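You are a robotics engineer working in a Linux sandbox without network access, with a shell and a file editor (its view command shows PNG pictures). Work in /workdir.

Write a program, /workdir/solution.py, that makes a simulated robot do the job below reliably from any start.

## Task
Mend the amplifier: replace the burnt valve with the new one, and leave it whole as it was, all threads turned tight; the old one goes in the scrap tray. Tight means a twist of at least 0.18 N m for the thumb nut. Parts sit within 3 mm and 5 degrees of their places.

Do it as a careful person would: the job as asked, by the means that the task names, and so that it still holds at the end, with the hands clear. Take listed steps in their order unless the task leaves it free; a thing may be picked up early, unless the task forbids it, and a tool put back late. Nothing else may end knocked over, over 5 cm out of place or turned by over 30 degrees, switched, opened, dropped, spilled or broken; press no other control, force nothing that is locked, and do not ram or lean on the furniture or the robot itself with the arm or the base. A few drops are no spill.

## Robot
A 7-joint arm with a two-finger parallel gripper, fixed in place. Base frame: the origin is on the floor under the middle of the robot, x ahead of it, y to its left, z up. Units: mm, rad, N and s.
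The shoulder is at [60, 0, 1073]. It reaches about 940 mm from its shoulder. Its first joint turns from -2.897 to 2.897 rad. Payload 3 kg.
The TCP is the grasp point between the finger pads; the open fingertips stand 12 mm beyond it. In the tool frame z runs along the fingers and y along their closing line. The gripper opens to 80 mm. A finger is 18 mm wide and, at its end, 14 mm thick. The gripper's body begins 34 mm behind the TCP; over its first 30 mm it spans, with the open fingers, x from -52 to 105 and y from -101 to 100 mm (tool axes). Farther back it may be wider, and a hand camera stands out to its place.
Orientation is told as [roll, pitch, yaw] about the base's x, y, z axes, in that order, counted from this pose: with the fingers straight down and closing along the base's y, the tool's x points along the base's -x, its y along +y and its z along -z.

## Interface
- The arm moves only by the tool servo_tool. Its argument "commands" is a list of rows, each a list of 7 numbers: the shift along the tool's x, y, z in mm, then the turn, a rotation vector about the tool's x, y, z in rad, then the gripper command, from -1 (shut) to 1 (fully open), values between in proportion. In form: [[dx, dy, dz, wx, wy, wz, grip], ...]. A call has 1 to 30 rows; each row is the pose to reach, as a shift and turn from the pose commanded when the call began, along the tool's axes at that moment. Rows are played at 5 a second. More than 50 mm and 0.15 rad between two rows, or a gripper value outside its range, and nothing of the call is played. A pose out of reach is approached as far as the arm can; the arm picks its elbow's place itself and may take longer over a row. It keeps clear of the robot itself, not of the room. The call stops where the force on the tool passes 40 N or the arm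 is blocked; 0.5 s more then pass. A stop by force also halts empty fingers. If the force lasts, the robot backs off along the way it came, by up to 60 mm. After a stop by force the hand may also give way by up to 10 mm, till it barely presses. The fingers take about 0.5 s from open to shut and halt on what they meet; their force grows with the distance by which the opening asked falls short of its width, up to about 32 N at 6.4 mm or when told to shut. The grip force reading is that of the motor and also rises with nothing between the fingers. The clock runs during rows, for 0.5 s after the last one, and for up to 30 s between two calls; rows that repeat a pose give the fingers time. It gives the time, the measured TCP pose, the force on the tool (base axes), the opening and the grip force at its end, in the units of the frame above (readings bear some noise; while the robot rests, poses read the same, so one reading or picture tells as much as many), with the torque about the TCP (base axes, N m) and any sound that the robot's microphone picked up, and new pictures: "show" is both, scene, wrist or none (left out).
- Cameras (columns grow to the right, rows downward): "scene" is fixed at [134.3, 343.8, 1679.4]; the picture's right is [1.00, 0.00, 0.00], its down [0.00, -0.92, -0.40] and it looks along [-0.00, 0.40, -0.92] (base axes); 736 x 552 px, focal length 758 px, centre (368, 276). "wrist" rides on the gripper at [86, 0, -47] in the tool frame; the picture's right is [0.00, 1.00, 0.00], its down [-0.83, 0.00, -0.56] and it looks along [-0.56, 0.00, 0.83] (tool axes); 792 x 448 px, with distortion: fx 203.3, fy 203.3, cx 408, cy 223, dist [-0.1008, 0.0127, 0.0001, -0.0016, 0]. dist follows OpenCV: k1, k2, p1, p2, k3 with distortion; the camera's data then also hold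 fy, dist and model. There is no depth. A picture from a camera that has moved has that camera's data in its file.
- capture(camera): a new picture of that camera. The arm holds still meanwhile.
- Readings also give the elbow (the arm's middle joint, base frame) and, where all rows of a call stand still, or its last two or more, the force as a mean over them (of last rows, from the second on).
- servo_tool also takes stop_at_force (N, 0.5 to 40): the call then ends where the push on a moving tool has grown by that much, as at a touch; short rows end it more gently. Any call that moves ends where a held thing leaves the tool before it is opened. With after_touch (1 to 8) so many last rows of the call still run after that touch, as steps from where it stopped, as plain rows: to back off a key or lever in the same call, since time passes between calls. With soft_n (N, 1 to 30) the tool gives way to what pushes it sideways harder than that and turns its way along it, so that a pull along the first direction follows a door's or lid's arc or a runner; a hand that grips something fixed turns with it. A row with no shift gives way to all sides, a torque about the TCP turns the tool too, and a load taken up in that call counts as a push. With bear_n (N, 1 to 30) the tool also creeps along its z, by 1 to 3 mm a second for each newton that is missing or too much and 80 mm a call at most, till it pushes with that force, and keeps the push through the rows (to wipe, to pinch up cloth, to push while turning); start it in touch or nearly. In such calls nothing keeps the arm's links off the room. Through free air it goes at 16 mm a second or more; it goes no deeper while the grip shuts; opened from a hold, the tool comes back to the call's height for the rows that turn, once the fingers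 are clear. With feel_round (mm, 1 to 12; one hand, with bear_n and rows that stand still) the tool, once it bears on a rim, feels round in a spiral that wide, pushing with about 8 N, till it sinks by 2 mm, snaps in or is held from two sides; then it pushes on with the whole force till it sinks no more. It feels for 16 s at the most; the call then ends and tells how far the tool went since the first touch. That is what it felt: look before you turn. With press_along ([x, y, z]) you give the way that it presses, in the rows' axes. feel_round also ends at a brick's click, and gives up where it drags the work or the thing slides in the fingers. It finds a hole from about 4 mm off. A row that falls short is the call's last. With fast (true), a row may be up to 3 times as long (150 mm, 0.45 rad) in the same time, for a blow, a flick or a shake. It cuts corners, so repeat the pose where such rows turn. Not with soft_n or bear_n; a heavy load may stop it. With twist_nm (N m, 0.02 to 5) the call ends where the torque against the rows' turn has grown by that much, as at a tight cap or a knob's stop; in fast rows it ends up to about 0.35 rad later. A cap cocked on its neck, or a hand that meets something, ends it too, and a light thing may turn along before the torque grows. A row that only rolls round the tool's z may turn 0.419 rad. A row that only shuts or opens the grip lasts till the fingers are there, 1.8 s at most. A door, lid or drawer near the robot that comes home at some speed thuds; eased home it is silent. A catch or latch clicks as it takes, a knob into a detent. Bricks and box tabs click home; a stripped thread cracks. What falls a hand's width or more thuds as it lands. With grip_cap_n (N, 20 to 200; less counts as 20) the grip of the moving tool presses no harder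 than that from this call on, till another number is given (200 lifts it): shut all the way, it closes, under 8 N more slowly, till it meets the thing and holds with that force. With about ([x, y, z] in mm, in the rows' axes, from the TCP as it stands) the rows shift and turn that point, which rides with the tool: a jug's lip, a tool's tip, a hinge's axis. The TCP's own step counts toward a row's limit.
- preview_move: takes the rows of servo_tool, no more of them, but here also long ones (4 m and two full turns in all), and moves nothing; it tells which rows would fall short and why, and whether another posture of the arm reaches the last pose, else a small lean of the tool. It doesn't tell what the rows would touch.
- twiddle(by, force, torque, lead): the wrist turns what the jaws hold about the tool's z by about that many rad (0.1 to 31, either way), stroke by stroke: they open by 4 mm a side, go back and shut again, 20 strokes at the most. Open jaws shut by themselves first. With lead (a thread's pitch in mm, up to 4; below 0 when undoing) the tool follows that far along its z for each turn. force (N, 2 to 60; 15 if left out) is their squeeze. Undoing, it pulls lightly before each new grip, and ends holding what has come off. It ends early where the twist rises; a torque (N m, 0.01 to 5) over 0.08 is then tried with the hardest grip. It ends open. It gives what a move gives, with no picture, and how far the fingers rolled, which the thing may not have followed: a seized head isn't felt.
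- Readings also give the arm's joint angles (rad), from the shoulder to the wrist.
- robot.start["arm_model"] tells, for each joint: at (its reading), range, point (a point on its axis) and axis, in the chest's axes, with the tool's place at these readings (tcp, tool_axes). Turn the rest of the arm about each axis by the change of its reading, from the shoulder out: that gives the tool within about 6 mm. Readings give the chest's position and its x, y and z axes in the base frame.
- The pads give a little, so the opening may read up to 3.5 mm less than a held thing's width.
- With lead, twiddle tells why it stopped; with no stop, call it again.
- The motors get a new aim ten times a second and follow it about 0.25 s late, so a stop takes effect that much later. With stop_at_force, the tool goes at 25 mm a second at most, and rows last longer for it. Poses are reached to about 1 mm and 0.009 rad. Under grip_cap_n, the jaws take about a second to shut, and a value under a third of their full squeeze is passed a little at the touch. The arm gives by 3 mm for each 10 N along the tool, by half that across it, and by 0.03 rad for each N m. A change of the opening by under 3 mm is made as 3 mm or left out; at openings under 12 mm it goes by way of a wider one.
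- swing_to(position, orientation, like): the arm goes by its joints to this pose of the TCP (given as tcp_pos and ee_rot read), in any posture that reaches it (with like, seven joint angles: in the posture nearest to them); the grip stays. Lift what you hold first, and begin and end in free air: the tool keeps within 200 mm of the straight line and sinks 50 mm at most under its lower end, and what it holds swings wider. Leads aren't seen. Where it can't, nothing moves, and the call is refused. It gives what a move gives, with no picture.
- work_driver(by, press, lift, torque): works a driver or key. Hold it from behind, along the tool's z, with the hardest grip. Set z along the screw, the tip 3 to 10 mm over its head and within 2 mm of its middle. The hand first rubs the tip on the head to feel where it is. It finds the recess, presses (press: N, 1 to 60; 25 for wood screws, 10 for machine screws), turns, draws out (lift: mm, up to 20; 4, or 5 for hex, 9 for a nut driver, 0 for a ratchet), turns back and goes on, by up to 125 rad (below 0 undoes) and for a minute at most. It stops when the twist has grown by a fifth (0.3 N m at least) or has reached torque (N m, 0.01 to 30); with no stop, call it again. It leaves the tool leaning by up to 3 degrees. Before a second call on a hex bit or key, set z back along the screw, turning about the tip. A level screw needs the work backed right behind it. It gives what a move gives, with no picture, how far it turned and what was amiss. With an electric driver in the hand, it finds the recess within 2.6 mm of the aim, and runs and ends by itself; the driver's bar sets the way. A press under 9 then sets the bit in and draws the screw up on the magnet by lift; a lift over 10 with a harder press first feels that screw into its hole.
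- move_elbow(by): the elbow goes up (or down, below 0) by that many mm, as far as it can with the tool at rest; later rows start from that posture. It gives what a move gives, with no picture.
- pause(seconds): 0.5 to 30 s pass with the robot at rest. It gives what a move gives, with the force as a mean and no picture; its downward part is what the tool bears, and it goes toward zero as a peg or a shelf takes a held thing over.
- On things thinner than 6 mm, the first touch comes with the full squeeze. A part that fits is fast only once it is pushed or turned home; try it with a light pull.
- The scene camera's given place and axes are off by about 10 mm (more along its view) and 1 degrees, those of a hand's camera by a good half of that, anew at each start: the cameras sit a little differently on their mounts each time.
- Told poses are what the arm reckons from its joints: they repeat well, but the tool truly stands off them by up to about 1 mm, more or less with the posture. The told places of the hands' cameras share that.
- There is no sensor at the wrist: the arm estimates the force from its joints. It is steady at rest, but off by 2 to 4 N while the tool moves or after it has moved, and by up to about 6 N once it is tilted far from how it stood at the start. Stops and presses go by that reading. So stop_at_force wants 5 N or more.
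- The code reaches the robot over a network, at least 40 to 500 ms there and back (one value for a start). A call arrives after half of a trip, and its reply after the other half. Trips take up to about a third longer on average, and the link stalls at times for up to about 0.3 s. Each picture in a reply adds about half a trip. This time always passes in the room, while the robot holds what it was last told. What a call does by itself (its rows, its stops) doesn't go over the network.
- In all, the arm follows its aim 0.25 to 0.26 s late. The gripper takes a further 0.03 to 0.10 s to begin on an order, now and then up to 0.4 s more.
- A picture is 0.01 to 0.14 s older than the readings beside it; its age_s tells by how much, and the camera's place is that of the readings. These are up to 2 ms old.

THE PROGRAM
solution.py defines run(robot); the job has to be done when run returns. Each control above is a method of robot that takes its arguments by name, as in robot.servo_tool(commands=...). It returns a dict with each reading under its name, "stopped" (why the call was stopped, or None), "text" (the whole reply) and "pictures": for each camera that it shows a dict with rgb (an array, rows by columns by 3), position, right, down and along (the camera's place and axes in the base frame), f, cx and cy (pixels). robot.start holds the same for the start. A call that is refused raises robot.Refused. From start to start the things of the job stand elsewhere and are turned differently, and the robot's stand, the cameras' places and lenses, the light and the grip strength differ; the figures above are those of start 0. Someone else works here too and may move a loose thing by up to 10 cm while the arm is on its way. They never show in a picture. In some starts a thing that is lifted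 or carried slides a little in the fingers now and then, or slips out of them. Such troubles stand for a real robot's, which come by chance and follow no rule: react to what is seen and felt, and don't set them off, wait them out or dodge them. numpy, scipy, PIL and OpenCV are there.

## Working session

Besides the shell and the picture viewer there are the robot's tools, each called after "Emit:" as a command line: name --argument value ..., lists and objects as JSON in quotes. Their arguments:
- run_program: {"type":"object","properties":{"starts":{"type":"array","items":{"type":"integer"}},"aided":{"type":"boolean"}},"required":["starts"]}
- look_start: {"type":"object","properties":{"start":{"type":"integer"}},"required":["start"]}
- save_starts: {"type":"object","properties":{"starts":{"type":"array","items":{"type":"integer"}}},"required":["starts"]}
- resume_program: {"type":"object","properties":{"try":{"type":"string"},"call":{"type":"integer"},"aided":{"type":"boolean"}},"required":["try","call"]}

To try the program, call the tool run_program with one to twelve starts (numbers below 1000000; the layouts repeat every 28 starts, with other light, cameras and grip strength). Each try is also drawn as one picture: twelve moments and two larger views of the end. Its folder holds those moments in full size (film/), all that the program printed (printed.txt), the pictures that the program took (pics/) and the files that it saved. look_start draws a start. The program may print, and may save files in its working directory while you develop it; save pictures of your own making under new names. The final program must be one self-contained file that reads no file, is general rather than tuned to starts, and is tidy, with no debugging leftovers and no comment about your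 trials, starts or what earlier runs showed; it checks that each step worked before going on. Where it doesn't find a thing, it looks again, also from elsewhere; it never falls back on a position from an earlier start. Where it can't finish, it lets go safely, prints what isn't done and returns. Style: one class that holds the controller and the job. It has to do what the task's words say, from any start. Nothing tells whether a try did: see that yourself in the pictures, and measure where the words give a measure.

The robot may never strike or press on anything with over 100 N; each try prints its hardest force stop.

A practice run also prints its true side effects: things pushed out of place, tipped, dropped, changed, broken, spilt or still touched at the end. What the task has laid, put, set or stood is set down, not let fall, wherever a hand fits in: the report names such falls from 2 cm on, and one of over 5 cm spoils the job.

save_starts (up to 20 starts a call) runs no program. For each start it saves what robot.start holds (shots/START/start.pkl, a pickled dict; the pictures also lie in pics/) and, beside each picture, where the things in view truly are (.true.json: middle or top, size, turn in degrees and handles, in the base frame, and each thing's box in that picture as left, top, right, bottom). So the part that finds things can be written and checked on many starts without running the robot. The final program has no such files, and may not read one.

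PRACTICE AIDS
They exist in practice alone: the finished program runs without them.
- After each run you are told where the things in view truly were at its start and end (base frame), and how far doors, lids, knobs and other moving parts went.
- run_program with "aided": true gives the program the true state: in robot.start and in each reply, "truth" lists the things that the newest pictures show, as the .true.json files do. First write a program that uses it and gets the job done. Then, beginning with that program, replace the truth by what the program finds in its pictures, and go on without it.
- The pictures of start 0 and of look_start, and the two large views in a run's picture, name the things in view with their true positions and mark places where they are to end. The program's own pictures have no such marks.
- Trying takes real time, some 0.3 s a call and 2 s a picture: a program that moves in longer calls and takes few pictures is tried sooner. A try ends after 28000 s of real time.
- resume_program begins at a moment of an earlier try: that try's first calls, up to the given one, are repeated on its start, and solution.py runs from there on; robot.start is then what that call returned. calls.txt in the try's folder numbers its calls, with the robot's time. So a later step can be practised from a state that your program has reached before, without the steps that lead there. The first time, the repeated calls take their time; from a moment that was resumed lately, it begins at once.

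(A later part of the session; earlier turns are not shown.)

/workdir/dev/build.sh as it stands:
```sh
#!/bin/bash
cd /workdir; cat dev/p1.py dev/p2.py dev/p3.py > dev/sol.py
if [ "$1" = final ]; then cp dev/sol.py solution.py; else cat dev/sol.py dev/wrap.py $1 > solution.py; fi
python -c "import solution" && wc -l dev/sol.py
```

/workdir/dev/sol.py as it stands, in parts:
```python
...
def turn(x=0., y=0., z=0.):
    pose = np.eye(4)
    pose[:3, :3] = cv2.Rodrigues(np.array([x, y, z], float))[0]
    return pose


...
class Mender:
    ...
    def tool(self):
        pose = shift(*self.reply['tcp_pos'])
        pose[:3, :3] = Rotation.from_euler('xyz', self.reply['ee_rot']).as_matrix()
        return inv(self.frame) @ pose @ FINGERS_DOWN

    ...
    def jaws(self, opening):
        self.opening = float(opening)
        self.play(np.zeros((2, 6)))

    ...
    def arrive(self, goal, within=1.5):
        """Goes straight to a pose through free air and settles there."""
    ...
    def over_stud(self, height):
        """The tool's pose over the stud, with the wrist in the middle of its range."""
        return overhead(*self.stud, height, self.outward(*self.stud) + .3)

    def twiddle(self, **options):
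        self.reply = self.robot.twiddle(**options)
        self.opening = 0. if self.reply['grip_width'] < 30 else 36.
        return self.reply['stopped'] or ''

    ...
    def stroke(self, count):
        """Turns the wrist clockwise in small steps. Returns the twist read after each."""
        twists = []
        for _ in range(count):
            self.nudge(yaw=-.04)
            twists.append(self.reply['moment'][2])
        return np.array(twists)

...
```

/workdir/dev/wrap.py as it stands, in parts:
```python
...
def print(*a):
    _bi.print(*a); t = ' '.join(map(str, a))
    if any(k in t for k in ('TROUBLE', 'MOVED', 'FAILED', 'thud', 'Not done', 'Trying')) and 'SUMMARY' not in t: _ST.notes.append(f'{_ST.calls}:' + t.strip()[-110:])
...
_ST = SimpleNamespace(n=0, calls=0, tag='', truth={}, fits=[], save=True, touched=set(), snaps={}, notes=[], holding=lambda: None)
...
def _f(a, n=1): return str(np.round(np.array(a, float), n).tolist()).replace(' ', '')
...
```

```bash
cd /workdir && cat dev/k.py dev/resume.py; echo ------; cat dev/dry.py; cat dev/dryall.sh; ls runs | tail -15; ls runs/023_start41
```

```text
import sys,pickle,glob,time; sys.path.insert(0,'dev')
from sol import *
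def load(d):
    P=pickle.load(open(glob.glob(f'runs/{d}*')[0]+'/pics.pkl','rb'))
    for p in P:
        v=SimpleNamespace(**p['view']); v.rgb=v.rgb.astype(np.float32); p['v']=v
    return [SimpleNamespace(**p) for p in P]
def recal(P):
    "re-express early views with the final calibration"
    M,A=P[-1].mount,P[-1].frame
    for p in P:
        if p.v.hand: p.v.eye=inv(p.v.told@M)@A
        p.tool=inv(A)@p.frame@p.tool
def draw(view,pose,faces,sc=3,blockers=(),pad=25,gam=.7,size=None):
    ps=[]
    for s,t in faces:
        P,px,n=outline(view,pose,s); seen=carry(pose,P); f=in_frame(view,px)&~hidden(seen,view.hand,3)&~hidden(seen,placed(pose,blockers),1); ps.append(px[f])
    a=np.vstack(ps+[project(view,pose[None,:3,3]).clip(5,440)]); x0,y0=np.maximum(a.min(0)-pad,0).astype(int); x1,y1=(a.max(0)+pad).astype(int)
    im=(255*(view.rgb[y0:y1,x0:x1,::-1]/255)**gam).astype(np.uint8)
    if size: sc=size/max(im.shape[:2])
    im=cv2.resize(im,None,fx=sc,fy=sc,interpolation=cv2.INTER_CUBIC)
    for p in a: cv2.circle(im,tuple(np.round((p-[x0,y0]+.5)*sc-.5).astype(int).tolist()),1,(0,255,0),-1)
    return im
def sheet(ims,cols,f='v/a.png'):
    h=max(i.shape[0] for i in ims); w=max(i.shape[1] for i in ims); m=np.zeros((-(-len(ims)//cols)*h,cols*w,3),np.uint8)
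    for k,im in enumerate(ims): m[k//cols*h:k//cols*h+im.shape[0],k%cols*w:k%cols*w+im.shape[1]]=im
    cv2.imwrite(f,m)
np.set_printoptions(precision=2,suppress=True,linewidth=160)
"usage: resume.py RUN SNAPCALL file  -> solution.py that restores the snapshot and runs go(m) from file"
import sys,pickle,glob,base64,subprocess
d=glob.glob(f'runs/{sys.argv[1]}*')[0]; S=pickle.load(open(d+'/snaps.pkl','rb')); n=int(sys.argv[2])
print(sorted(S)); k=max(c for c in S if c<=n)
extra=f'''
import base64 as _b
_SNAP={base64.b64encode(S[k])!r}
{open(sys.argv[3]).read()}
def run(robot):
    st=_pk.loads(_b.b64decode(_SNAP)); t0=_time.process_time()
    class R:
        start=dict(robot.start,arm_model=st['arm'],**{{'chest position':st['chest'][:3,3],'chest axes':st['chest'][:3,:3].T}}); Refused=robot.Refused
        def __getattr__(s,n): return getattr(robot,n)
    m=Mender(R()); vars(m).update(st); _ST.calls={n}
    try: go(m)
    except Exception: print('FAILED', _tb.format_exc())
    print('END calls', _ST.calls, 'time', m.reply['time']); m.finish()
'''
open('/tmp/extra.py','w').write(extra); subprocess.run(['dev/build.sh','/tmp/extra.py'])
------
"kinematic dry run: perception replaced by truth"
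import sys,json,glob,pickle,time,traceback; sys.path.insert(0,'dev')
import sol
from sol import *
class Fake:
    class Refused(Exception): pass
    def __init__(s,start): s.start=start; s.q=np.array(start['joint angles']); s.w=80.; s.worst=(99,''); s.calls=0
    def rep(s,stopped=None,text=''):
        m=s.m; T=m.frame@m.links(s.q)[0]; s.calls+=1
        return {'tcp_pos':T[:3,3].tolist(),'ee_rot':Rotation.from_matrix((T@FINGERS_DOWN)[:3,:3]).as_euler('xyz').tolist(),'joint angles':s.q.tolist(),'grip_width':s.w,'stopped':stopped,'text':text+' snap','force':[0,0,0],'moment':[0,0,.3*(s.w<30)],'time':0,'fingers rolled':12.5}
    def ik(s,goal,q):
        m=s.m
        for _ in range(12):
            tool,axes,points=m.links(q); miss=np.r_[(goal-tool)[:3,3]/300,rotvec(goal@inv(tool))]
            if norm(miss)<2e-4: break
            J=np.vstack([np.cross(axes,tool[:3,3]-points).T/300,axes.T]); q=np.clip(q+J.T@inv(J@J.T+1e-4*np.eye(6))@miss,*m.limits.T)
        return q,norm(miss)
    def check(s):
        m=s.m
        if m.frame[2,3]==0: return
        T=m.links(s.q)[0]; obs=[b for b in m.obstacles(getattr(m,'target',None)) if b is not BENCH]
        g=min(clearance(carry(T,hand_points(s.w)[::2]),obs),clearance(m.arm_points(s.q),obs))
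        if g<s.worst[0]: s.worst=(round(float(g),1),[f.name for f in traceback.extract_stack() if f.filename.endswith('sol.py')][1:4])
    def servo_tool(s,commands,**o):
        T=s.m.links(s.q)[0]
        for r in commands:
            s.q,e=s.ik(T@motion(r),s.q)
            if e>.01: print('    short',round(e,3),np.round(s.q,2),[f.name for f in traceback.extract_stack() if f.filename.endswith('sol.py')][1:]); break
        op=(r[6]+1)*40; s.w=op if op>5 else (s.w if s.m.held else PARTS[s.m.target].width); s.check()
        return s.rep()
    def swing_to(s,position,orientation,like):
        T=shift(*position); T[:3,:3]=Rotation.from_euler('xyz',orientation).as_matrix()
        s.q,e=s.ik(inv(s.m.frame)@T@FINGERS_DOWN,np.array(like)); s.check(); return s.rep()
    def twiddle(s,by,**o):
        if by<0: s.w=25; return s.rep('come off')
        s.w=39; return s.rep('twist')
class Dry(Mender):
    def look(s,*a,**k): s.nlook=getattr(s,'nlook',0)+1; return SimpleNamespace(eye=np.eye(4))
    def refine(s,name,pose,*a,**k): return pose,1.
    def spot(s,name,views,*a,**k): return s.where.get(name) if views else None
    def measure_load(s,*a,**k): return 1.
    def is_burnt(s,*a): return True
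    def descend_on(s,name,*a): s.target=name; super().descend_on(name,*a)
    def pull_valve(s): s.target='burnt valve'; super().pull_valve()
    def let_go(s,o):
        if s.held: s.target=s.held
        super().let_go(o)
    def feel(s,goal,*a,**k):
        who=traceback.extract_stack()[-2].name
        up={'lay_down':12*(k.get('step') is None),'peck':4}.get(who,0)
        s.move(shift(z=up)@goal); return up>0
    def find_amplifier(s):
        s.frame=s.A; s.where={'burnt valve':SOCKET,'cage':shift(z=DECK),'nut':shift(z=CAGE_TOP)}
        s.where.update(s.things); s.plan_side()
    def recover(s): raise
sol.fit_outlines=lambda views,f,faces,spread,*a,**k:(np.zeros(len(spread)),1.)
def layout(k,rng):
    st=pickle.load(open(f'shots/{k}/start.pkl','rb')); T={t['name']:t for f in glob.glob(f'shots/{k}/pics/*.true.json') for t in json.load(open(f))['things']}
    c=T['valve cage']; A=shift(*c['centre'][:2],740)@turn(z=np.radians(c['yaw'])); rel=lambda t,key='centre':inv(A)@shift(*t[key][:2],740)@turn(z=np.radians(t['yaw']))
    th={}
    if 'scrap' in T: th['tray']=rel(T['scrap'],'top')
    else: th['tray']=shift(255,47)
    if 'valve holder' in T: th['holder']=rel(T['valve holder'])
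    p=rel(T['new valve'])[:3,3] if 'new valve' in T else np.array([90,-100,0])
    obs=AMPLIFIER+[b for n in th for b in placed(th[n],PARTS[n].blocks)]
    for i in range(200):
        v=shift(*p[:2]+rng.normal(size=2)*i/10,VALVE.level)@turn(z=rng.uniform(0,6.28))@VALVE.rest
        if clearance(carry(v,skin(VALVE.blocks,5)),obs)>2: break
    th['new valve']=v
    return st,A,th
if __name__=='__main__':
    for k in map(int,sys.argv[2:]):
        st,A,th=layout(k,np.random.default_rng(k+100*int(sys.argv[1]))); r=Fake(st); m=Dry(r); r.m=m; m.A,m.things=A,th; m.reply=r.rep(); t=time.process_time()
        try: m.mend(); res='ok'
        except Exception as e: res=f'FAIL {e!r} '+str([f.name for f in traceback.extract_tb(e.__traceback__)][1:])
        print(k,res,'calls',r.calls,'looks',getattr(m,'nlook',0),'worst',r.worst,'az',m.side and round(math.degrees(m.side.azimuth)),'cpu',round(time.process_time()-t),flush=True)
export OMP_NUM_THREADS=1 OPENBLAS_NUM_THREADS=1; cd /workdir; (python dev/dry.py $1 $(seq 0 13) > /tmp/d1 2>&1 &  python dev/dry.py $1 $(seq 14 27) > /tmp/d2 2>&1; wait); cat /tmp/d1 /tmp/d2 | cut -c1-220
020_start5
021_start22
022_start5
023_start29
023_start30
023_start37
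023_start40
023_start41
023_start45
023_start46
023_start47
023_start50
023_start51
023_start52
023_start55
calls.txt
film
film.png
fits.png
pics
pics.pkl
printed.txt
snaps.pkl
solution.py
```

```bash
cd /workdir && cut -c1-260 runs/023_start41/printed.txt | grep -v '^ *$' | tail -120
```

```text
152 t460 > locate ['new valve']
   156 spot new valve [98.1,-130.2,16.7] err [0.2,0.3,-2.1] tilt 92 vs 92.0
   156 spot new valve [98.1,-130.2,16.7] err [0.2,0.3,-2.1] tilt 92 vs 92.0
   156 spot burnt valve None
   156 spot nut [370.9,-133.8,-0.1] err [-4.7,1.1,-2.3] tilt 180 vs 0.0
   156 spot cage None
   156 spot tray [257.1,47.0,-0.2] err [1.6,0.8,-2.5] tilt None vs 0.0
   156 spot holder [268.7,-97.5,-0.2] err [0.6,0.5,-2.5] tilt 0 vs 0.0
156 t479 > shift_valve []
   160 confirm new valve share 0.72 err [0.2,0.2,-2.1] tilt 92 vs 92.0
   162 feel False at [112.8,-93.1,31.7] goal [112.5,-92.4,32.4] F [-0.9, 0.7, -0.1]
   170 feel False at [140.2,-139.8,45.2] goal [140.1,-140.1,44.5] F [-0.4, 1.6, 0.3]
   172 feel True at [140.0,-140.2,32.2] goal [140.1,-140.1,20.5] F [-0.4, 2.4, 0.6]
   173 let_go tool [140.0,-140.2,32.2]
174 t520 > locate ['new valve']
   178 spot new valve [105.2,-113.2,16.9] err [-1.1,1.6,-2.0] tilt 92 vs 92.0
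   178 spot new valve [105.2,-113.2,16.9] err [-1.1,1.6,-1.9] tilt 92 vs 92.0
   178 spot burnt valve None
   178 spot nut [371.1,-135.0,-0.0] err [-4.5,-0.1,-2.3] tilt 180 vs 0.0
   178 spot cage None
   178 spot tray [256.8,47.1,-0.1] err [1.3,0.9,-2.4] tilt None vs 0.0
   178 spot holder [268.6,-97.3,-0.1] err [0.5,0.8,-2.4] tilt 0 vs 0.0
   182 confirm new valve share 0.75 err [-1.2,1.5,-1.8] tilt 92 vs 92.0
   186 feel False at [150.0,-157.7,16.4] goal [150.0,-157.5,16.4] F [-0.5, 1.6, 0.3]
   189 measure_load new valve share 0.82 moved [0.7,0.0,-0.6] [0.0,1.8,0.0] w 26.8 err [-0.5,-0.2,-2.4] tilt 92 vs 90.2
189 t551 > seat_valve []
   194 measure_load new valve share 0.90 moved [0.3,0.0,0.4] [0.0,-0.1,0.0] w 26.8 err [0.1,1.0,-2.6] tilt 1 vs 0.0
   199 feel True at [36.3,-1.7,114.4] goal [36.5,-2.5,109.1] F [-0.7, 0.7, 2.8]
   ! 208 servo_tool None ['heard: snap'] [127.8, 657.1, 846.8] 26.8
   209 let_go tool [36.1,-1.8,109.1]
210 t578 > pick_up ['cage']
210 t578 > locate ['cage']
   216 spot cage [-126.3,-133.6,-0.3] err [-0.5,0.2,-2.6] tilt 0 vs 0.0
   221 confirm cage share 0.83 err [-0.2,0.1,-2.2] tilt 0 vs 0.0
   223 feel False at [-126.0,-133.9,77.1] goal [-126.0,-133.7,77.0] F [0.7, 0.3, 0.8]
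225 t600 > lower_cage []
   226 measure_load cage share 0.72 moved [0.5,0.0,-0.1] [0.0,-0.2,0.0] w 53.8 err [0.7,0.9,-1.7] tilt 0 vs 0.4
   230 measure_load cage share 0.85 moved [-1.5,0.0,0.2] [0.0,-0.0,0.0] w 53.8 err [-0.4,-1.0,-2.4] tilt 0 vs 0.1
   235 feel False at [-0.1,-0.3,155.9] goal [-0.6,-0.9,155.5] F [0.2, 1.2, -0.6]
   240 feel False at [-0.8,-0.8,135.5] goal [-0.6,-0.9,131.5] F [-0.9, 3.0, 4.3]
   240 settle_cage True [-0.8,-0.8,135.5] goal [-0.6,-0.9,135.5]
   241 let_go tool [-0.6,-0.8,135.5]
242 t629 > pick_up ['nut']
242 t629 > locate ['nut']
   247 spot nut [375.4,-134.4,-0.1] err [-0.1,0.5,-2.3] tilt 180 vs 0.0
   250 confirm nut share 0.50 err [-0.1,0.7,-2.4] tilt 180 vs 0.0
   252 feel False at [375.4,-134.3,14.9] goal [375.5,-134.2,14.8] F [-0.3, 1.4, 0.7]
254 t647 > start_nut []
   259 measure_load nut share 0.38 moved [1.2,0.0,2.1] [0.0,-0.9,0.0] w 25.2 err [1.3,-1.5,-5.0] tilt 179 vs 1.6
   265 feel False at [0.7,-1.3,166.9] goal [-0.5,-1.0,167.0] F [-0.3, -0.8, 0.4]
265 t663 > screw_nut []
   266 twiddle [0.7,-1.5,167.0]  rolled 12.497 w 40.1
   268 twiddle [0.1,-1.5,166.3]  rolled 12.497 w 38.9
   270 twiddle [0.6,-1.2,165.7]  rolled 12.497 w 38.9
   275 twiddle [0.3,-1.9,166.9]  rolled 12.497 w 38.9
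   280 twiddle [-0.0,-2.4,166.9]  rolled 12.497 w 39.8
   283 twiddle [0.8,-1.6,165.4]  rolled 12.497 w 38.9
   287 twiddle [1.1,-1.5,165.1]  rolled 12.497 w 38.9
   290 twiddle [0.2,-1.2,164.3]  rolled 12.497 w 38.9
291 t1077 > tighten_nut []
   315 stroke 0.074 [0.05,0.02,0.03,0.09,0.05,0.07,0.07,0.11,0.06,0.03,0.11,0.1,0.14,0.18,0.14,0.04,-0.03,0.01,0.03,0.08]
   340 stroke 0.066 [0.08,0.1,0.0,0.03,0.0,-0.02,-0.06,-0.02,0.0,0.0,0.04,0.05,0.11,0.12,0.13,0.06,0.08,0.01,0.08,0.11]
   366 stroke 0.073 [0.2,0.12,0.12,0.1,0.11,0.06,0.05,0.09,0.11,0.09,0.08,0.09,0.09,0.05,0.08,0.12,0.08,0.05,0.02,0.02]
   389 stroke 0.039 [0.14,0.11,0.05,0.12,0.01,0.07,0.12,0.09,0.07,0.05,-0.03,-0.03,-0.02,0.01,0.03,0.06,0.01,0.09,0.09,0.14]
   412 stroke 0.093 [0.06,0.05,-0.04,0.01,0.06,0.04,0.07,0.06,0.09,0.13,0.11,0.07,0.09,0.13,0.09,0.05,0.06,0.1,0.11,0.09]
TROUBLE the nut does not come tight
413 t1182 > recover []
415 t1186 > survey []
   419 spot burnt valve [220.9,36.6,16.8] err [-0.5,3.6,-6.1] tilt 92 vs 92.0
   419 spot tray [256.2,47.3,0.2] err [0.7,1.1,-2.0] tilt None vs 0.0
   419 spot holder [268.0,-97.3,0.1] err [-0.1,0.8,-2.1] tilt 0 vs 0.0
   422 confirm nut share 0.54 err [3.5,-1.8,-2.4] tilt 180 vs 0.0
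   427 feel False at [3.8,-3.2,165.2] goal [3.7,-2.8,164.9] F [-0.2, 0.8, 0.6]
427 t1210 > screw_nut []
   428 twiddle [0.8,-1.4,164.7]  rolled 12.497 w 39.1
   433 twiddle [0.5,-1.4,166.6]  rolled 12.497 w 40.0
   435 twiddle [0.6,-1.6,166.6]  rolled 12.497 w 39.2
   438 twiddle [0.8,-1.9,166.5]  rolled 12.497 w 40.1
   440 twiddle [0.6,-1.9,166.3]  rolled 12.497 w 40.1
   442 twiddle [0.5,-1.0,166.4]  rolled 12.497 w 40.3
   444 twiddle [0.8,-1.2,166.0]  rolled 12.497 w 40.3
   446 twiddle [-0.2,-1.6,165.1]  rolled 12.497 w 39.8
447 t1622 > tighten_nut []
   468 stroke 0.045 [-0.02,0.0,-0.01,0.0,0.07,0.05,0.06,0.08,0.01,0.02,-0.01,0.0,-0.05,0.06,0.02,0.08,0.1,0.13,0.1,0.08]
   493 stroke 0.031 [0.04,0.06,-0.03,0.11,0.12,0.1,0.04,0.01,0.04,0.1,0.06,-0.01,0.02,0.05,0.0,0.04,-0.05,-0.02,0.03,0.11]
   517 stroke 0.051 [0.09,0.1,0.08,0.09,0.07,0.06,0.11,0.13,0.08,0.07,0.1,0.15,0.1,0.04,-0.02,0.01,0.03,-0.01,-0.01,0.07]
   543 stroke 0.101 [0.06,0.14,0.08,0.0,0.01,0.0,0.09,0.15,0.1,0.14,0.09,0.11,0.08,0.08,0.12,0.12,0.17,0.08,0.06,0.06]
   569 stroke 0.062 [0.02,0.06,0.11,0.08,0.09,0.03,0.02,0.02,0.12,0.13,0.1,0.08,0.1,0.07,0.09,0.01,0.0,0.02,0.0,0.03]
TROUBLE the nut does not come tight
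570 t1727 > recover []
572 t1731 > survey []
   576 spot burnt valve None
   576 spot tray [256.1,47.7,0.3] err [0.6,1.5,-2.0] tilt None vs 0.0
   576 spot holder [267.9,-97.1,0.2] err [-0.2,1.0,-2.1] tilt 0 vs 0.0
   579 confirm nut share 0.56 err [3.5,-1.5,-2.5] tilt 180 vs 0.0
   581 feel False at [0.4,-1.6,164.4] goal [0.2,-1.1,164.9] F [-0.1, 0.5, -0.3]
583 t1750 > screw_nut []
   584 twiddle [0.5,-1.1,164.9]  rolled 12.497 w 38.9
   587 twiddle [0.2,-1.7,164.5]  rolled 12.497 w 38.9
   589 twiddle [0.3,-1.5,165.4]  rolled 12.497 w 38.9
   591 twiddle [0.3,-1.9,164.6]  rolled 12.497 w 38.9
   593 twiddle [0.8,-1.4,165.2]  rolled 12.497 w 39.8
   595 twiddle [0.1,-1.3,165.5]  rolled 12.497 w 38.9
   597 twiddle [0.1,-1.3,164.2]  rolled 12.497 w 38.9
   601 twiddle [0.6,-1.2,164.5]  rolled 12.497 w 38.9
602 t2163 > tighten_nut []
   626 stroke 0.036 [-0.08,-0.13,-0.03,-0.05,-0.04,-0.03,-0.02,0.06,0.08,0.01,0.0,0.04,0.06,0.07,0.04,0.04,-0.01,0.04,0.03,0.03]
   648 stroke 0.022 [0.05,0.06,0.07,0.08,0.05,0.01,0.0,0.03,0.04,0.06,0.03,0.01,-0.06,-0.06,-0.02,0.01,0.05,0.1,0.08,0.02]
   671 stroke 0.026 [0.06,0.06,0.02,0.01,0.04,0.09,0.03,0.05,0.08,0.08,0.01,0.02,0.0,0.08,0.05,0.01,0.0,-0.02,-0.01,0.01]
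   695 stroke 0.045 [0.08,0.04,0.05,0.01,0.07,0.05,0.05,-0.01,0.06,0.07,0.09,0.01,0.02,0.08,0.04,0.07,0.01,0.05,0.05,-0.01]
   719 stroke 0.052 [0.0,0.04,0.03,-0.04,0.04,0.04,-0.08,-0.08,-0.02,0.01,0.01,0.08,0.12,0.06,0.09,0.09,0.11,0.05,0.02,0.0]
TROUBLE the nut does not come tight
720 t2264 > recover []
722 t2268 > survey []
   726 spot burnt valve None
   726 spot tray [256.3,47.3,0.3] err [0.7,1.1,-2.0] tilt None vs 0.0
   726 spot holder [268.2,-97.3,0.2] err [0.1,0.7,-2.1] tilt 0 vs 0.0
NOT DONE
END calls 726 time 2272.0 cpu 141 side -92 [1.7,0.68,-0.03,2.01,-2.11,1.16,-0.38]
SUMMARY ['36:MOVED thumb nut 35 [103. 683. 908.] -> 36 [103. 683. 933.] 154.0 0', "40:held thing left the tool; the commanded pose is now the measured one ['heard: thud'] [183.4, 519.0, 918.0] 0.0", '40:TROUBLE the nut slipped out of the fingers', '128:MOVED b
```

```bash
cd /workdir && for s in 29 46 55; do echo == $s; cut -c1-230 runs/023_start$s/printed.txt | grep -v '^ *$' | grep -E "nut|twiddle|stroke|TROUBLE|!|MOVED" | grep -v "spot nut None" | head -70; done
```

```text
== 29
20 t41 > unscrew_nut []
   23 confirm nut share 1.00 err [-0.9,-2.0,-1.2] tilt 0 vs 0.0
   32 twiddle [0.9,1.3,165.9]  rolled -10.507 w 39.8
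   34 twiddle [0.2,1.4,167.8]  rolled -10.507 w 38.8
   36 twiddle [0.4,1.3,169.5]  rolled -10.507 w 38.8
   ! 38 twiddle it has come off its thread and is still held [] [173.6, 612.3, 913.0] 24.8
   38 twiddle [0.1,1.7,174.4] it has come off its thread and is still held rolled -6.632 w 24.8
   MOVED thumb nut 38 [174. 612. 908.] -> 39 [174. 612. 933.] -33.0 0
   40 measure_load nut share 0.85 moved [0.3,0.0,-0.9] [0.0,-0.4,0.0] w 24.8 err [-0.4,-0.0,-0.8] tilt 0 vs 0.5
   74 spot nut [375.1,-156.8,-0.1] err [-0.9,-2.3,-1.5] tilt 0 vs 0.0
   ! 89 servo_tool None ['heard: pop'] [197.4, 585.8, 875.9] 26.9
   110 spot nut [375.0,-156.8,-0.0] err [-1.1,-2.3,-1.5] tilt 0 vs 0.0
   MOVED new valve 116 [309. 369. 755.] -> 117 [307. 367. 755.] 43.0 92
   MOVED valve holder 116 [257. 359. 749.] -> 117 [255. 356. 749.] -62.0 0
   ! 118 servo_tool stopped in row 1: the held thing left the tool; the commanded pose is now the measured one [] [309.5, 362.8, 790.5] 0.0
TROUBLE the new valve slipped out of the fingers
   123 spot nut [375.1,-156.8,-0.0] err [-1.0,-2.3,-1.5] tilt 0 vs 0.0
   127 spot nut [375.1,-156.7,-0.0] err [-0.9,-2.2,-1.5] tilt 0 vs 0.0
   151 spot nut [375.5,-156.8,-0.0] err [-0.5,-2.3,-1.5] tilt 0 vs 0.0
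   ! 191 servo_tool None ['heard: snap'] [198.5, 588.4, 851.3] 26.9
226 t583 > pick_up ['nut']
226 t583 > locate ['nut']
   230 spot nut [374.8,-156.8,-0.0] err [-1.2,-2.3,-1.5] tilt 0 vs 0.0
   233 confirm nut share 0.94 err [-1.1,-2.2,-1.4] tilt 0 vs 0.0
241 t604 > start_nut []
   245 measure_load nut share 0.57 moved [-0.4,0.0,-0.2] [0.0,-0.1,0.0] w 24.8 err [0.9,-1.2,-1.2] tilt 0 vs 0.3
249 t617 > screw_nut []
   250 twiddle [0.4,1.6,167.7]  rolled 12.497 w 38.8
   253 twiddle [0.6,1.3,167.5]  rolled 12.497 w 38.8
   256 twiddle [0.4,1.6,167.0]  rolled 12.497 w 39.8
   ! 258 twiddle the twist at the wrist rose to the torque asked for [] [173.4, 611.0, 906.8] 39.1
   258 twiddle [0.8,0.6,168.2] the twist at the wrist rose to the torque asked for rolled 4.765 w 39.1
259 t801 > tighten_nut []
   283 stroke 0.167 [0.16,0.09,0.12,0.16,0.26,0.31,0.0,0.11,0.21,0.19,0.21,0.1,0.34,0.16,0.09,0.05,0.15,0.21,0.18,0.11]
   308 stroke 0.275 [0.57,0.36,0.57,0.61,0.55,0.62,0.54,0.32,0.09,0.27,0.13,0.16,0.09,0.01,0.3,0.52,0.55,0.49,0.4,0.29]
   334 stroke 0.353 [0.15,0.06,0.3,0.44,0.42,0.34,0.43,0.16,0.35,0.29,0.23,0.44,0.31,0.17,0.02,0.33,0.22,0.49,0.75,0.64]
   360 stroke 0.265 [0.2,0.05,0.09,0.35,0.43,0.39,0.41,0.47,0.4,0.2,0.21,0.2,0.2,0.35,0.34,0.18,0.07,0.19,0.31,0.53]
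   386 stroke 0.329 [0.18,0.14,0.21,0.13,0.44,0.37,0.37,0.54,0.5,0.48,0.34,0.41,0.3,0.32,0.24,0.12,0.08,0.27,0.4,0.49]
TROUBLE the nut does not come tight
   398 confirm nut share 1.00 err [-0.7,-2.2,-1.2] tilt 0 vs 0.0
403 t951 > screw_nut []
   ! 404 twiddle the twist at the wrist rose to the torque asked for [] [173.8, 611.4, 904.3] 40.1
   404 twiddle [0.8,1.2,165.7] the twist at the wrist rose to the torque asked for rolled 3.491 w 40.1
406 t989 > tighten_nut []
   430 stroke 0.112 [0.19,0.08,0.07,0.16,0.11,0.07,0.02,0.07,0.19,0.21,0.2,0.1,-0.05,0.07,0.19,0.14,0.01,0.09,0.05,0.14]
   455 stroke 0.349 [0.22,0.17,0.26,-0.03,0.09,0.41,0.36,0.75,0.83,0.47,0.44,0.53,0.4,0.32,0.41,0.26,0.17,0.03,0.21,0.12]
SUMMARY ['39:MOVED thumb nut 38 [174. 612. 908.] -> 39 [174. 612. 933.] -33.0 0', '117:MOVED new valve 116 [309. 369. 755.] -> 117 [307. 367. 755.] 43.0 92', '117:MOVED valve holder 116 [257. 359. 749.] -> 117 [255. 356. 749.] -62
== 46
20 t44 > unscrew_nut []
   23 confirm nut share 0.97 err [-2.3,-1.6,-0.7] tilt 0 vs 0.0
   29 twiddle [1.2,0.8,167.7]  rolled -10.507 w 39.5
   31 twiddle [1.7,1.2,167.3]  rolled -10.507 w 39.5
   33 twiddle [1.8,0.7,169.7]  rolled -10.507 w 39.3
   ! 35 twiddle it has come off its thread and is still held [] [605.5, 260.8, 914.9] 25.0
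   35 twiddle [1.1,0.8,175.8] it has come off its thread and is still held rolled -9.948 w 25.0
   MOVED thumb nut 35 [606. 260. 908.] -> 36 [606. 260. 933.] 130.0 0
   37 measure_load nut share 0.85 moved [1.5,0.0,-0.2] [0.0,-1.0,0.0] w 24.7 err [-1.6,-0.1,-0.2] tilt 0 vs 1.1
   73 spot nut [375.4,-115.9,-0.1] err [-1.3,-1.2,-1.0] tilt 0 vs 0.0
   ! 89 servo_tool None ['heard: pop'] [604.7, 225.1, 876.1] 26.8
   MOVED burnt valve 105 [658.  -4. 759.] -> 106 [650.  -4. 759.] -178.0 92
   111 spot nut [375.3,-116.0,-0.1] err [-1.3,-1.4,-1.0] tilt 0 vs 0.0
   ! 152 servo_tool None ['heard: snap'] [606.2, 225.3, 851.5] 26.8
188 t506 > pick_up ['nut']
188 t506 > locate ['nut']
   192 spot nut [375.3,-115.7,-0.1] err [-1.4,-1.1,-1.0] tilt 0 vs 0.0
   195 confirm nut share 1.00 err [-1.4,-0.8,-1.2] tilt 0 vs 0.0
199 t524 > start_nut []
   203 measure_load nut share 0.73 moved [-1.6,0.0,-0.1] [0.0,-0.5,0.0] w 24.7 err [-0.9,0.2,-1.1] tilt 1 vs 0.4
209 t539 > screw_nut []
   210 twiddle [1.4,0.3,166.6]  rolled 12.497 w 39.0
   212 twiddle [1.6,0.5,164.8]  rolled 12.497 w 39.0
   ! 214 twiddle the force on the tool passed its limit at 40 N (the readings are from after the stop); the commanded pose is now the measured one [] [605.6, 260.5, 902.1] 39.0
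   214 twiddle [1.4,0.9,163.0] the force on the tool passed its limit at 40 N (the readings are from after the stop); the commanded pose is now the measured one rolled 8.901 w 39.0
215 t676 > tighten_nut []
   239 stroke 0.059 [0.1,0.07,0.07,0.04,-0.05,-0.03,0.07,0.09,0.06,0.05,0.08,0.0,-0.03,0.01,0.13,0.08,0.07,0.11,0.09,0.06]
   261 stroke 0.049 [0.04,-0.06,-0.07,-0.06,0.07,0.08,0.15,0.11,0.13,0.07,-0.03,0.06,0.06,0.07,0.04,0.05,0.07,0.03,-0.02,0.06]
   285 stroke 0.032 [0.09,0.14,0.08,0.04,0.05,-0.04,0.08,0.04,0.05,-0.04,0.04,0.02,0.09,0.09,0.07,-0.02,-0.03,-0.02,0.08,0.05]
   310 stroke 0.056 [0.06,0.05,0.04,0.03,0.04,0.04,0.06,0.04,0.09,0.03,-0.02,0.01,0.07,0.12,0.12,0.06,0.1,0.03,0.03,0.03]
   336 stroke 0.072 [0.1,0.05,0.04,0.1,0.11,0.14,0.07,0.07,0.0,0.03,0.03,0.12,0.14,0.12,0.07,0.03,-0.02,0.18,0.11,0.06]
TROUBLE the nut does not come tight
   347 confirm nut share 0.97 err [-2.0,-1.5,-0.7] tilt 0 vs 0.0
352 t816 > screw_nut []
   ! 353 twiddle the twist at the wrist rose to the torque asked for [] [605.4, 260.9, 903.6] 39.0
   353 twiddle [1.0,0.7,164.5] the twist at the wrist rose to the torque asked for rolled 0.733 w 39.0
357 t834 > tighten_nut []
   381 stroke 0.093 [0.06,0.14,0.11,0.14,0.04,0.13,0.16,0.17,0.12,0.02,0.01,0.04,0.12,0.19,0.03,0.18,0.15,0.11,0.13,0.01]
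   403 stroke 0.292 [0.32,0.24,0.42,0.42,0.38,0.38,0.36,0.38,0.26,0.03,0.14,0.03,0.22,0.23,0.44,0.15,0.49,0.5,0.43,0.58]
   429 stroke 0.268 [0.18,0.09,0.09,0.12,0.26,0.47,0.42,0.53,0.56,0.47,0.3,0.21,0.19,0.24,0.23,0.1,0.15,0.04,0.26,0.47]
   452 stroke 0.272 [0.2,0.13,0.13,0.14,0.15,0.25,0.36,0.34,0.41,0.51,0.48,0.13,0.23,0.3,0.29,0.14,0.23,0.15,0.04,0.35]
   475 stroke 0.353 [0.39,0.23,0.2,0.16,0.09,-0.06,0.16,0.34,0.6,0.66,0.58,0.57,0.37,0.34,0.23,0.22,0.28,0.13,0.18,0.08]
SUMMARY ['36:MOVED thumb nut 35 [606. 260. 908.] -> 36 [606. 260. 933.] 130.0 0', '106:MOVED burnt valve 105 [658.  -4. 759.] -> 106 [650.  -4. 759.] -178.0 92', '337:TROUBLE the nut does not come tight'] done 7
== 55
21 t42 > unscrew_nut []
   25 confirm nut share 1.00 err [0.4,-1.9,-0.8] tilt 0 vs 0.0
   28 twiddle [0.6,1.8,167.1]  rolled -10.507 w 39.9
   31 twiddle [-0.1,1.4,169.4]  rolled -10.507 w 38.9
   35 twiddle [-0.4,1.3,169.7]  rolled -10.507 w 38.9
   ! 37 twiddle it has come off its thread and is still held [] [174.9, 682.1, 914.5] 24.9
   37 twiddle [0.8,1.4,175.6] it has come off its thread and is still held rolled -6.632 w 24.9
   MOVED thumb nut 37 [174. 683. 908.] -> 38 [174. 683. 932.] -31.0 0
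   39 measure_load nut share 0.83 moved [0.8,0.0,0.1] [0.0,-1.4,0.0] w 24.8 err [0.9,0.1,-0.6] tilt 0 vs 1.4
   76 spot nut [376.3,-136.4,-0.0] err [0.6,-1.9,-1.1] tilt 0 vs 0.0
   ! 91 servo_tool None ['heard: pop'] [197.9, 657.7, 876.0] 26.8
   113 spot nut [376.6,-135.9,-0.0] err [0.9,-1.5,-1.1] tilt 0 vs 0.0
   138 spot nut [376.1,-136.1,-0.0] err [0.4,-1.6,-1.1] tilt 0 vs 0.0
   ! 184 servo_tool None ['heard: snap'] [199.2, 659.0, 851.9] 26.8
215 t526 > pick_up ['nut']
215 t526 > locate ['nut']
   219 spot nut [375.4,-136.0,-0.1] err [-0.3,-1.5,-1.1] tilt 0 vs 0.0
   222 confirm nut share 1.00 err [-0.7,-1.7,-1.6] tilt 0 vs 0.0
230 t547 > start_nut []
   ! 231 servo_tool stopped in row 6: the held thing left the tool; the commanded pose is now the measured one ['heard: thud'] [341.9, 319.1, 958.2] 0.0
TROUBLE the nut slipped out of the fingers
   236 spot nut [376.6,-138.3,-0.0] err [1.6,-1.7,-1.1] tilt 0 vs 0.0
236 t558 > pick_up ['nut']
236 t558 > locate ['nut']
   240 spot nut [375.9,-137.8,-0.1] err [0.8,-1.2,-1.1] tilt 0 vs 0.0
   243 confirm nut share 1.00 err [0.6,-1.5,-1.4] tilt 0 vs 0.0
251 t584 > start_nut []
   256 measure_load nut share 0.65 moved [1.7,0.0,-0.7] [0.0,-0.3,0.0] w 24.8 err [1.3,-0.6,-0.7] tilt 0 vs 0.4
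263 t601 > screw_nut []
   264 twiddle [0.6,1.1,167.5]  rolled 12.497 w 38.9
   269 twiddle [-0.6,1.4,164.6]  rolled 12.497 w 38.9
   271 twiddle [0.6,0.8,163.7]  rolled 12.497 w 38.9
   ! 273 twiddle the twist at the wrist rose to the torque asked for [] [174.1, 682.9, 903.5] 38.9
   273 twiddle [-0.3,1.4,164.6] the twist at the wrist rose to the torque asked for rolled 0.471 w 38.9
274 t768 > tighten_nut []
   298 stroke 0.078 [-0.06,-0.03,0.04,0.08,0.12,0.04,0.04,0.04,0.02,0.1,0.1,0.12,0.07,0.05,0.1,0.08,0.06,0.08,0.08,0.08]
   323 stroke 0.283 [0.29,0.37,0.35,0.34,0.28,0.27,0.13,0.17,0.06,0.04,0.12,0.27,0.27,0.33,0.34,0.33,0.37,0.5,0.41,0.36]
   347 stroke 0.163 [0.03,0.06,0.31,0.43,0.27,0.23,0.16,0.22,0.23,0.21,0.17,-0.01,0.07,0.03,-0.02,0.14,0.26,0.35,0.32,0.21]
   373 stroke 0.227 [0.01,0.0,-0.11,0.01,0.2,0.38,0.39,0.27,0.33,0.27,0.28,0.28,0.15,0.14,0.03,0.13,0.14,0.21,0.35,0.41]
   398 stroke 0.150 [0.27,0.23,0.07,0.05,0.18,0.38,0.32,0.33,0.3,0.09,0.25,0.23,0.18,0.14,0.12,-0.06,0.03,0.01,0.21,0.3]
TROUBLE the nut does not come tight
   408 confirm nut share 1.00 err [0.2,-1.6,-0.8] tilt 0 vs 0.0
417 t909 > screw_nut []
   ! 418 twiddle the twist at the wrist rose to the torque asked for [] [173.9, 682.0, 903.9] 40.0
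   418 twiddle [0.2,0.6,165.0] the twist at the wrist rose to the torque asked for rolled 0.401 w 40.0
419 t924 > tighten_nut []
   443 stroke 0.020 [0.07,0.09,0.04,0.0,0.05,0.01,-0.01,0.07,0.02,-0.01,-0.06,-0.04,0.04,0.06,-0.01,0.01,0.09,0.07,0.04,0.03]
   468 stroke 0.163 [0.32,0.21,0.17,0.03,0.08,0.12,0.31,0.33,0.27,0.33,0.21,0.16,0.19,0.13,0.13,0.04,0.07,0.06,0.15,0.21]
   492 stroke 0.097 [0.18,0.24,0.16,0.12,-0.04,0.11,0.23,0.24,0.26,0.27,0.27,0.09,0.15,0.06,0.04,0.04,-0.07,0.04,-0.02,0.04]
   518 stroke 0.221 [0.2,0.22,0.14,0.06,-0.09,-0.09,0.13,0.29,0.37,0.42,0.4,0.29,0.23,0.2,0.25,0.23,0.2,0.06,0.02,-0.02]
   544 stroke 0.182 [0.21,0.18,0.26,0.15,0.11,0.05,0.06,0.12,0.32,0.48,0.38,0.32,0.33,0.21,0.13,0.15,0.0,-0.04,0.04,-0.14]
TROUBLE the nut does not come tight
SUMMARY ['38:MOVED thumb nut 37 [174. 683. 908.] -> 38 [174. 683. 932.] -31.0 0', "231:held thing left the tool; the commanded pose is now the measured one ['heard: thud'] [341.9, 319.1, 958.2] 0.0", '231:TROUBLE the nut slipped o
```

```bash
cd /workdir; ls runs; sed -n 250,262p runs/023_start29/calls.txt | cut -c1-300
```

```text
003_start0
004_start0
005_start0
006_start0
007_start0
008_start0
009_start0
010_start0
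011_start0
012_start0
013_start0
014_start0
015_start0
016_start0
017_start1
017_start12
017_start13
017_start15
017_start17
017_start19
017_start2
017_start21
017_start23
017_start3
017_start5
017_start9
018_start0
019_start0
020_start0
020_start19
020_start22
020_start5
021_start22
022_start5
023_start29
023_start30
023_start37
023_start40
023_start41
023_start45
023_start46
023_start47
023_start50
023_start51
023_start52
023_start55
250 665.8 s twiddle
251 666.7 s servo_tool
252 667.5 s servo_tool
253 716.7 s twiddle
254 718.0 s servo_tool
255 718.9 s servo_tool
256 768.9 s twiddle
257 770.2 s servo_tool
258 799.6 s twiddle
259 801.3 s servo_tool
260 802.5 s servo_tool
261 803.4 s servo_tool
262 804.2 s servo_tool
```

```bash
cd /workdir && for s in 30 37 45 47 52; do echo == $s; cut -c1-230 runs/023_start$s/printed.txt | grep -v '^ *$' | grep -E "twiddle|stroke|TROUBLE" | grep -v "rolled -" | head -30; done
```

```text
== 30
   ! 40 twiddle it has come off its thread and is still held [] [91.0, 656.2, 914.0] 25.5
   258 twiddle [1.3,1.0,170.0]  rolled 12.497 w 39.9
   260 twiddle [1.0,1.1,169.4]  rolled 12.497 w 39.8
   262 twiddle [1.4,1.0,168.5]  rolled 12.497 w 38.9
   ! 264 twiddle the twist at the wrist rose to the torque asked for [] [89.6, 656.7, 907.3] 39.1
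   264 twiddle [-0.2,2.0,168.0] the twist at the wrist rose to the torque asked for rolled 5.306 w 39.1
   289 stroke -0.010 [-0.13,-0.14,-0.06,0.05,0.08,-0.04,-0.19,0.08,0.06,0.0,-0.16,-0.03,-0.01,0.04,0.03,-0.07,0.0,0.06,-0.08,0.04]
   314 stroke 0.176 [-0.1,0.14,0.25,0.19,0.28,0.31,0.48,0.36,0.39,0.31,0.46,0.1,0.03,0.23,0.21,0.08,-0.01,0.26,0.01,0.04]
   337 stroke 0.193 [0.39,0.23,0.16,0.29,0.02,-0.02,0.01,-0.04,0.17,0.15,0.35,0.4,0.21,0.21,0.12,0.02,0.09,0.17,0.24,0.19]
   363 stroke 0.258 [0.45,0.29,0.13,0.06,0.24,-0.1,0.12,-0.11,0.0,0.07,0.3,0.38,0.53,0.4,0.21,0.34,0.24,0.29,0.24,0.09]
== 37
   ! 37 twiddle it has come off its thread and is still held [] [541.5, -102.4, 915.7] 25.4
   233 twiddle [-0.3,0.7,167.5]  rolled 12.497 w 39.4
   235 twiddle [-0.2,0.6,165.3]  rolled 12.497 w 39.8
   237 twiddle [-0.5,0.7,164.7]  rolled 12.497 w 39.4
   ! 240 twiddle the twist at the wrist rose to the torque asked for [] [541.5, -102.8, 905.3] 39.8
   240 twiddle [-0.2,0.5,164.9] the twist at the wrist rose to the torque asked for rolled 0.559 w 39.8
   262 stroke -0.029 [-0.08,-0.07,-0.05,-0.09,-0.03,-0.02,-0.01,-0.02,-0.02,-0.03,-0.02,0.03,0.02,-0.02,-0.04,-0.08,-0.1,-0.03,-0.03,-0.03]
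   287 stroke 0.259 [0.14,0.04,0.12,0.2,0.3,0.38,0.32,0.35,0.25,0.43,0.41,0.41,0.32,0.26,0.12,0.18,0.27,0.28,0.12,0.06]
== 45
   ! 44 twiddle it has come off its thread and is still held [] [309.8, -555.0, 916.2] 24.8
TROUBLE the nut is no longer where it was
   263 twiddle [-0.9,-1.6,167.9]  rolled 12.497 w 38.9
   265 twiddle [-0.9,-1.7,166.8]  rolled 12.497 w 38.9
   268 twiddle [-1.2,-1.2,164.7]  rolled 12.497 w 39.8
   ! 271 twiddle the twist at the wrist rose to the torque asked for [] [310.0, -555.8, 903.6] 39.8
   271 twiddle [-1.0,-0.9,164.6] the twist at the wrist rose to the torque asked for rolled 0.209 w 39.8
   296 stroke -0.062 [0.01,0.04,-0.06,0.0,-0.02,-0.09,-0.09,-0.04,-0.07,-0.09,-0.03,-0.06,-0.09,-0.04,-0.06,-0.06,-0.09,0.04,-0.1,-0.09]
   321 stroke 0.256 [0.22,0.13,0.13,0.05,0.0,0.06,0.01,0.22,0.25,0.2,0.2,0.26,0.39,0.25,0.33,0.34,0.36,0.16,0.12,0.21]
== 47
   ! 42 twiddle it has come off its thread and is still held [] [138.8, 647.2, 912.5] 25.0
TROUBLE the new valve was not found
TROUBLE the new valve was not found
TROUBLE the cage is no longer where it was
   317 twiddle [-1.0,-0.2,172.6]  rolled 12.497 w 38.7
   319 twiddle [-1.0,-0.4,171.1]  rolled 12.497 w 38.7
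   321 twiddle [-0.4,-0.5,170.6]  rolled 12.497 w 38.7
   ! 326 twiddle the twist at the wrist rose to the torque asked for [] [138.6, 647.0, 909.1] 38.9
   326 twiddle [-0.9,-0.6,171.4] the twist at the wrist rose to the torque asked for rolled 0.384 w 38.9
   349 stroke 0.012 [0.09,0.04,-0.01,-0.06,-0.05,0.0,-0.02,-0.1,0.05,0.06,0.0,0.02,0.08,-0.04,0.04,-0.01,0.01,0.0,-0.03,-0.04]
   372 stroke 0.261 [0.29,0.25,0.22,0.24,0.25,0.12,0.09,0.0,0.06,0.06,0.21,0.21,0.22,0.29,0.28,0.26,0.39,0.37,0.41,0.37]
SUMMARY ['43:MOVED thumb nut 42 [139. 647. 907.] -> 43 [139. 647. 933.] -29.0 0', '136:TROUBLE the new valve was not found', '158:TROUBLE the new valve was not found', '241:MOVED valve cage 240 [-46. 640. 786.] -> 241 [ 19. 609. 7
== 52
   ! 33 twiddle it has come off its thread and is still held [] [455.9, 511.2, 914.5] 24.9
   234 twiddle [-0.8,-0.4,167.9]  rolled 12.497 w 38.9
   236 twiddle [-0.9,-0.6,166.4]  rolled 12.497 w 38.9
   238 twiddle [-1.6,-0.3,164.6]  rolled 12.497 w 38.9
   ! 240 twiddle the twist at the wrist rose to the torque asked for [] [455.5, 510.4, 904.2] 39.4
   240 twiddle [-1.3,-0.5,164.9] the twist at the wrist rose to the torque asked for rolled 1.518 w 39.4
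   264 stroke -0.170 [-0.02,-0.31,-0.26,-0.14,-0.1,-0.02,-0.01,-0.17,-0.26,-0.35,-0.26,-0.09,-0.12,-0.27,-0.13,-0.1,-0.12,-0.09,-0.07,-0.18]
   286 stroke 0.163 [0.27,0.04,-0.14,0.48,0.21,0.08,0.26,0.0,0.0,0.14,0.03,-0.17,-0.02,0.07,0.22,0.21,0.25,0.33,0.44,0.46]
```

```bash
cd /workdir && cat > /tmp/go.py <<'EOF'
def go(m):
    def st(tag):
        m.robot.capture(camera='wrist'); t=_ST.truth['thumb nut']; print(tag, t.get('centre'), t.get('yaw'), {k:v for k,v in t.items() if k not in ('box','centre','name','size','yaw')}, _f(m.tool[:3,3]))
    st('start')
    for k in range(3):
        m.arrive(m.over_stud(168.5), .6)
        s=m.twiddle(by=8, force=15, lead=.8); st('plain')
        if s: break
    print(m.reply['text'])
    for tq in (.09,.12,.15,.18,.22,.22,.26,.3,.35):
        m.arrive(m.over_stud(168), .6)
        m.twiddle(by=3, force=15, lead=.8, torque=tq); st(f'tq {tq}')
    print(m.reply['text'])
    start = m.over_stud(168) @ turn(z=-.4)
    for k in range(3):
        m.arrive(start,.5); m.jaws(0); print('grip', m.reply['grasp_force'], m.reply['grip_width']); m.stroke(20); m.jaws(40); st('stroke')
EOF
python dev/resume.py 023_start55 270 /tmp/go.py
```

```text
1187 dev/sol.py
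[0, 21, 39, 48, 63, 71, 76, 92, 108, 113, 134, 154, 186, 204, 215, 230, 231, 232, 236, 251, 263, 274, 399, 401, 417, 419, 545, 547]
```

Emit:
resume_program --try "023_start55" --call 270 --aided true

```text
start 55: the program ran to its end; ended at 992 s after 121 calls; force stops 0; side effects: none; picture: runs/024_start55/film.png
truly, at the start (base frame, mm): valve cage middle [174.0, 683.0, 844.0], turned -45.0 degrees; rectifier middle [148.0, 709.0, 828.0], turned -45.0 degrees; new valve middle [118.0, 547.0, 755.0], turned -64.0 degrees; thumb nut middle [174.0, 683.0, 898.0], turned -45.0 degrees; burnt valve middle [199.0, 658.0, 833.0], turned -45.0 degrees; scrap top [387.0, 536.0, 744.0], turned -45.0 degrees
truly, at the end (base frame, mm): valve cage middle [174.0, 683.0, 844.0], turned -45.0 degrees; rectifier middle [148.0, 708.0, 828.0], turned -45.0 degrees; new valve middle [199.0, 657.0, 833.0], turned -62.0 degrees; thumb nut middle [174.0, 683.0, 898.0], turned 76.0 degrees; burnt valve middle [394.0, 527.0, 759.0], turned -131.0 degrees; scrap top [387.0, 536.0, 744.0], turned -45.0 degrees; amplifier chassis middle [198.0, 707.0, 821.0], turned -45.0 degrees; valve holder middle [260.0, 458.0, 749.0], turned -45.0 degrees; scrap tray middle [387.0, 536.0, 755.0], turned -45.0 degrees; leaflet middle [475.0, 802.0, 873.0], turned -45.0 degrees
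898.0] 85.0 {'tilt': 0, 'foot_top_z': [890.0, 906.0], 'call': 298} [-0.1,1.2,168.2]
   ! 300 twiddle the twist at the wrist rose to the torque asked for [] [174.1, 682.4, 907.2] 39.8
   300 twiddle [0.1,1.0,168.3] the twist at the wrist rose to the torque asked for rolled 0.035 w 39.8
tq 0.22 [174.0, 683.0, 898.0] 85.0 {'tilt': 0, 'foot_top_z': [890.0, 906.0], 'call': 301} [0.1,1.0,168.3]
   ! 303 twiddle the twist at the wrist rose to the torque asked for [] [174.2, 682.5, 907.3] 39.8
   303 twiddle [0.1,1.2,168.4] the twist at the wrist rose to the torque asked for rolled 0.035 w 39.8
tq 0.22 [174.0, 683.0, 898.0] 85.0 {'tilt': 0, 'foot_top_z': [890.0, 906.0], 'call': 304} [0.1,1.2,168.4]
   ! 309 twiddle the twist at the wrist rose to the torque asked for [] [174.5, 683.0, 906.4] 39.8
   309 twiddle [-0.1,1.7,167.5] the twist at the wrist rose to the torque asked for rolled 0.035 w 39.8
tq 0.26 [174.0, 683.0, 898.0] 85.0 {'tilt': 0, 'foot_top_z': [890.0, 906.0], 'call': 310} [-0.1,1.7,167.5]
   313 twiddle [-0.4,1.3,168.4]  rolled 3.002 w 40.4
tq 0.3 [174.0, 683.0, 898.0] 84.0 {'tilt': 0, 'foot_top_z': [890.0, 906.0], 'call': 314} [-0.4,1.3,168.4]
   316 twiddle [-0.0,0.7,167.8]  rolled 3.002 w 40.4
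tq 0.35 [174.0, 683.0, 898.0] 83.0 {'tilt': 0, 'foot_top_z': [890.0, 906.0], 'call': 317} [-0.0,0.7,167.8]
time: 928.5
tcp_pos: [173.8, 682.2, 906.7]
ee_rot: [-0.002, 0.0, 0.803]
force: [0.4, -0.2, -2.0]
mean force: [0.43, -0.09, -1.79]
moment: [-0.1, -0.08, -0.09]
grip_width: 40.4
grasp_force: 0.1
joint angles: [1.26, 0.621, 0.175, 1.614, -0.129, 0.916, 0.679]
elbow: [122.9, 243.1, 1281.9]
chest position: [0.1, 0.2, 1073.2]
chest axes: [[1.0, 0.0, 0.0], [0.0, 1.0, 0.0], [0.0, 0.0, 1.0]]
fingers rolled: 3.002
strokes: 3
grip 34.1 24.9
   339 stroke 0.254 [0.09,0.12,0.25,0.31,0.48,0.48,0.28,0.35,0.26,0.2,0.31,0.31,0.2,0.03,0.01,0.12,0.26,0.34,0.51,0.5]
stroke [174.0, 683.0, 898.0] 80.0 {'tilt': 0, 'foot_top_z': [890.0, 906.0], 'call': 341} [-0.1,1.0,168.1]
grip 33.6 25.1
   365 stroke 0.186 [0.04,-0.04,-0.04,0.09,0.19,0.36,0.36,0.31,0.18,0.28,0.25,0.29,0.17,0.2,0.12,0.06,-0.12,0.13,0.22,0.45]
stroke [174.0, 683.0, 898.0] 78.0 {'tilt': 0, 'foot_top_z': [890.0, 906.0], 'call': 367} [-0.0,1.1,167.7]
grip 34.1 25.2
   389 stroke 0.176 [0.09,0.13,0.05,0.01,0.22,0.3,0.38,0.33,0.29,0.43,0.22,0.3,0.17,0.22,0.06,-0.01,0.02,-0.05,0.2,0.26]
stroke [174.0, 683.0, 898.0] 76.0 {'tilt': 0, 'foot_top_z': [890.0, 906.0], 'call': 391} [-0.1,1.2,168.1]
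END calls 391 time 992.1
```

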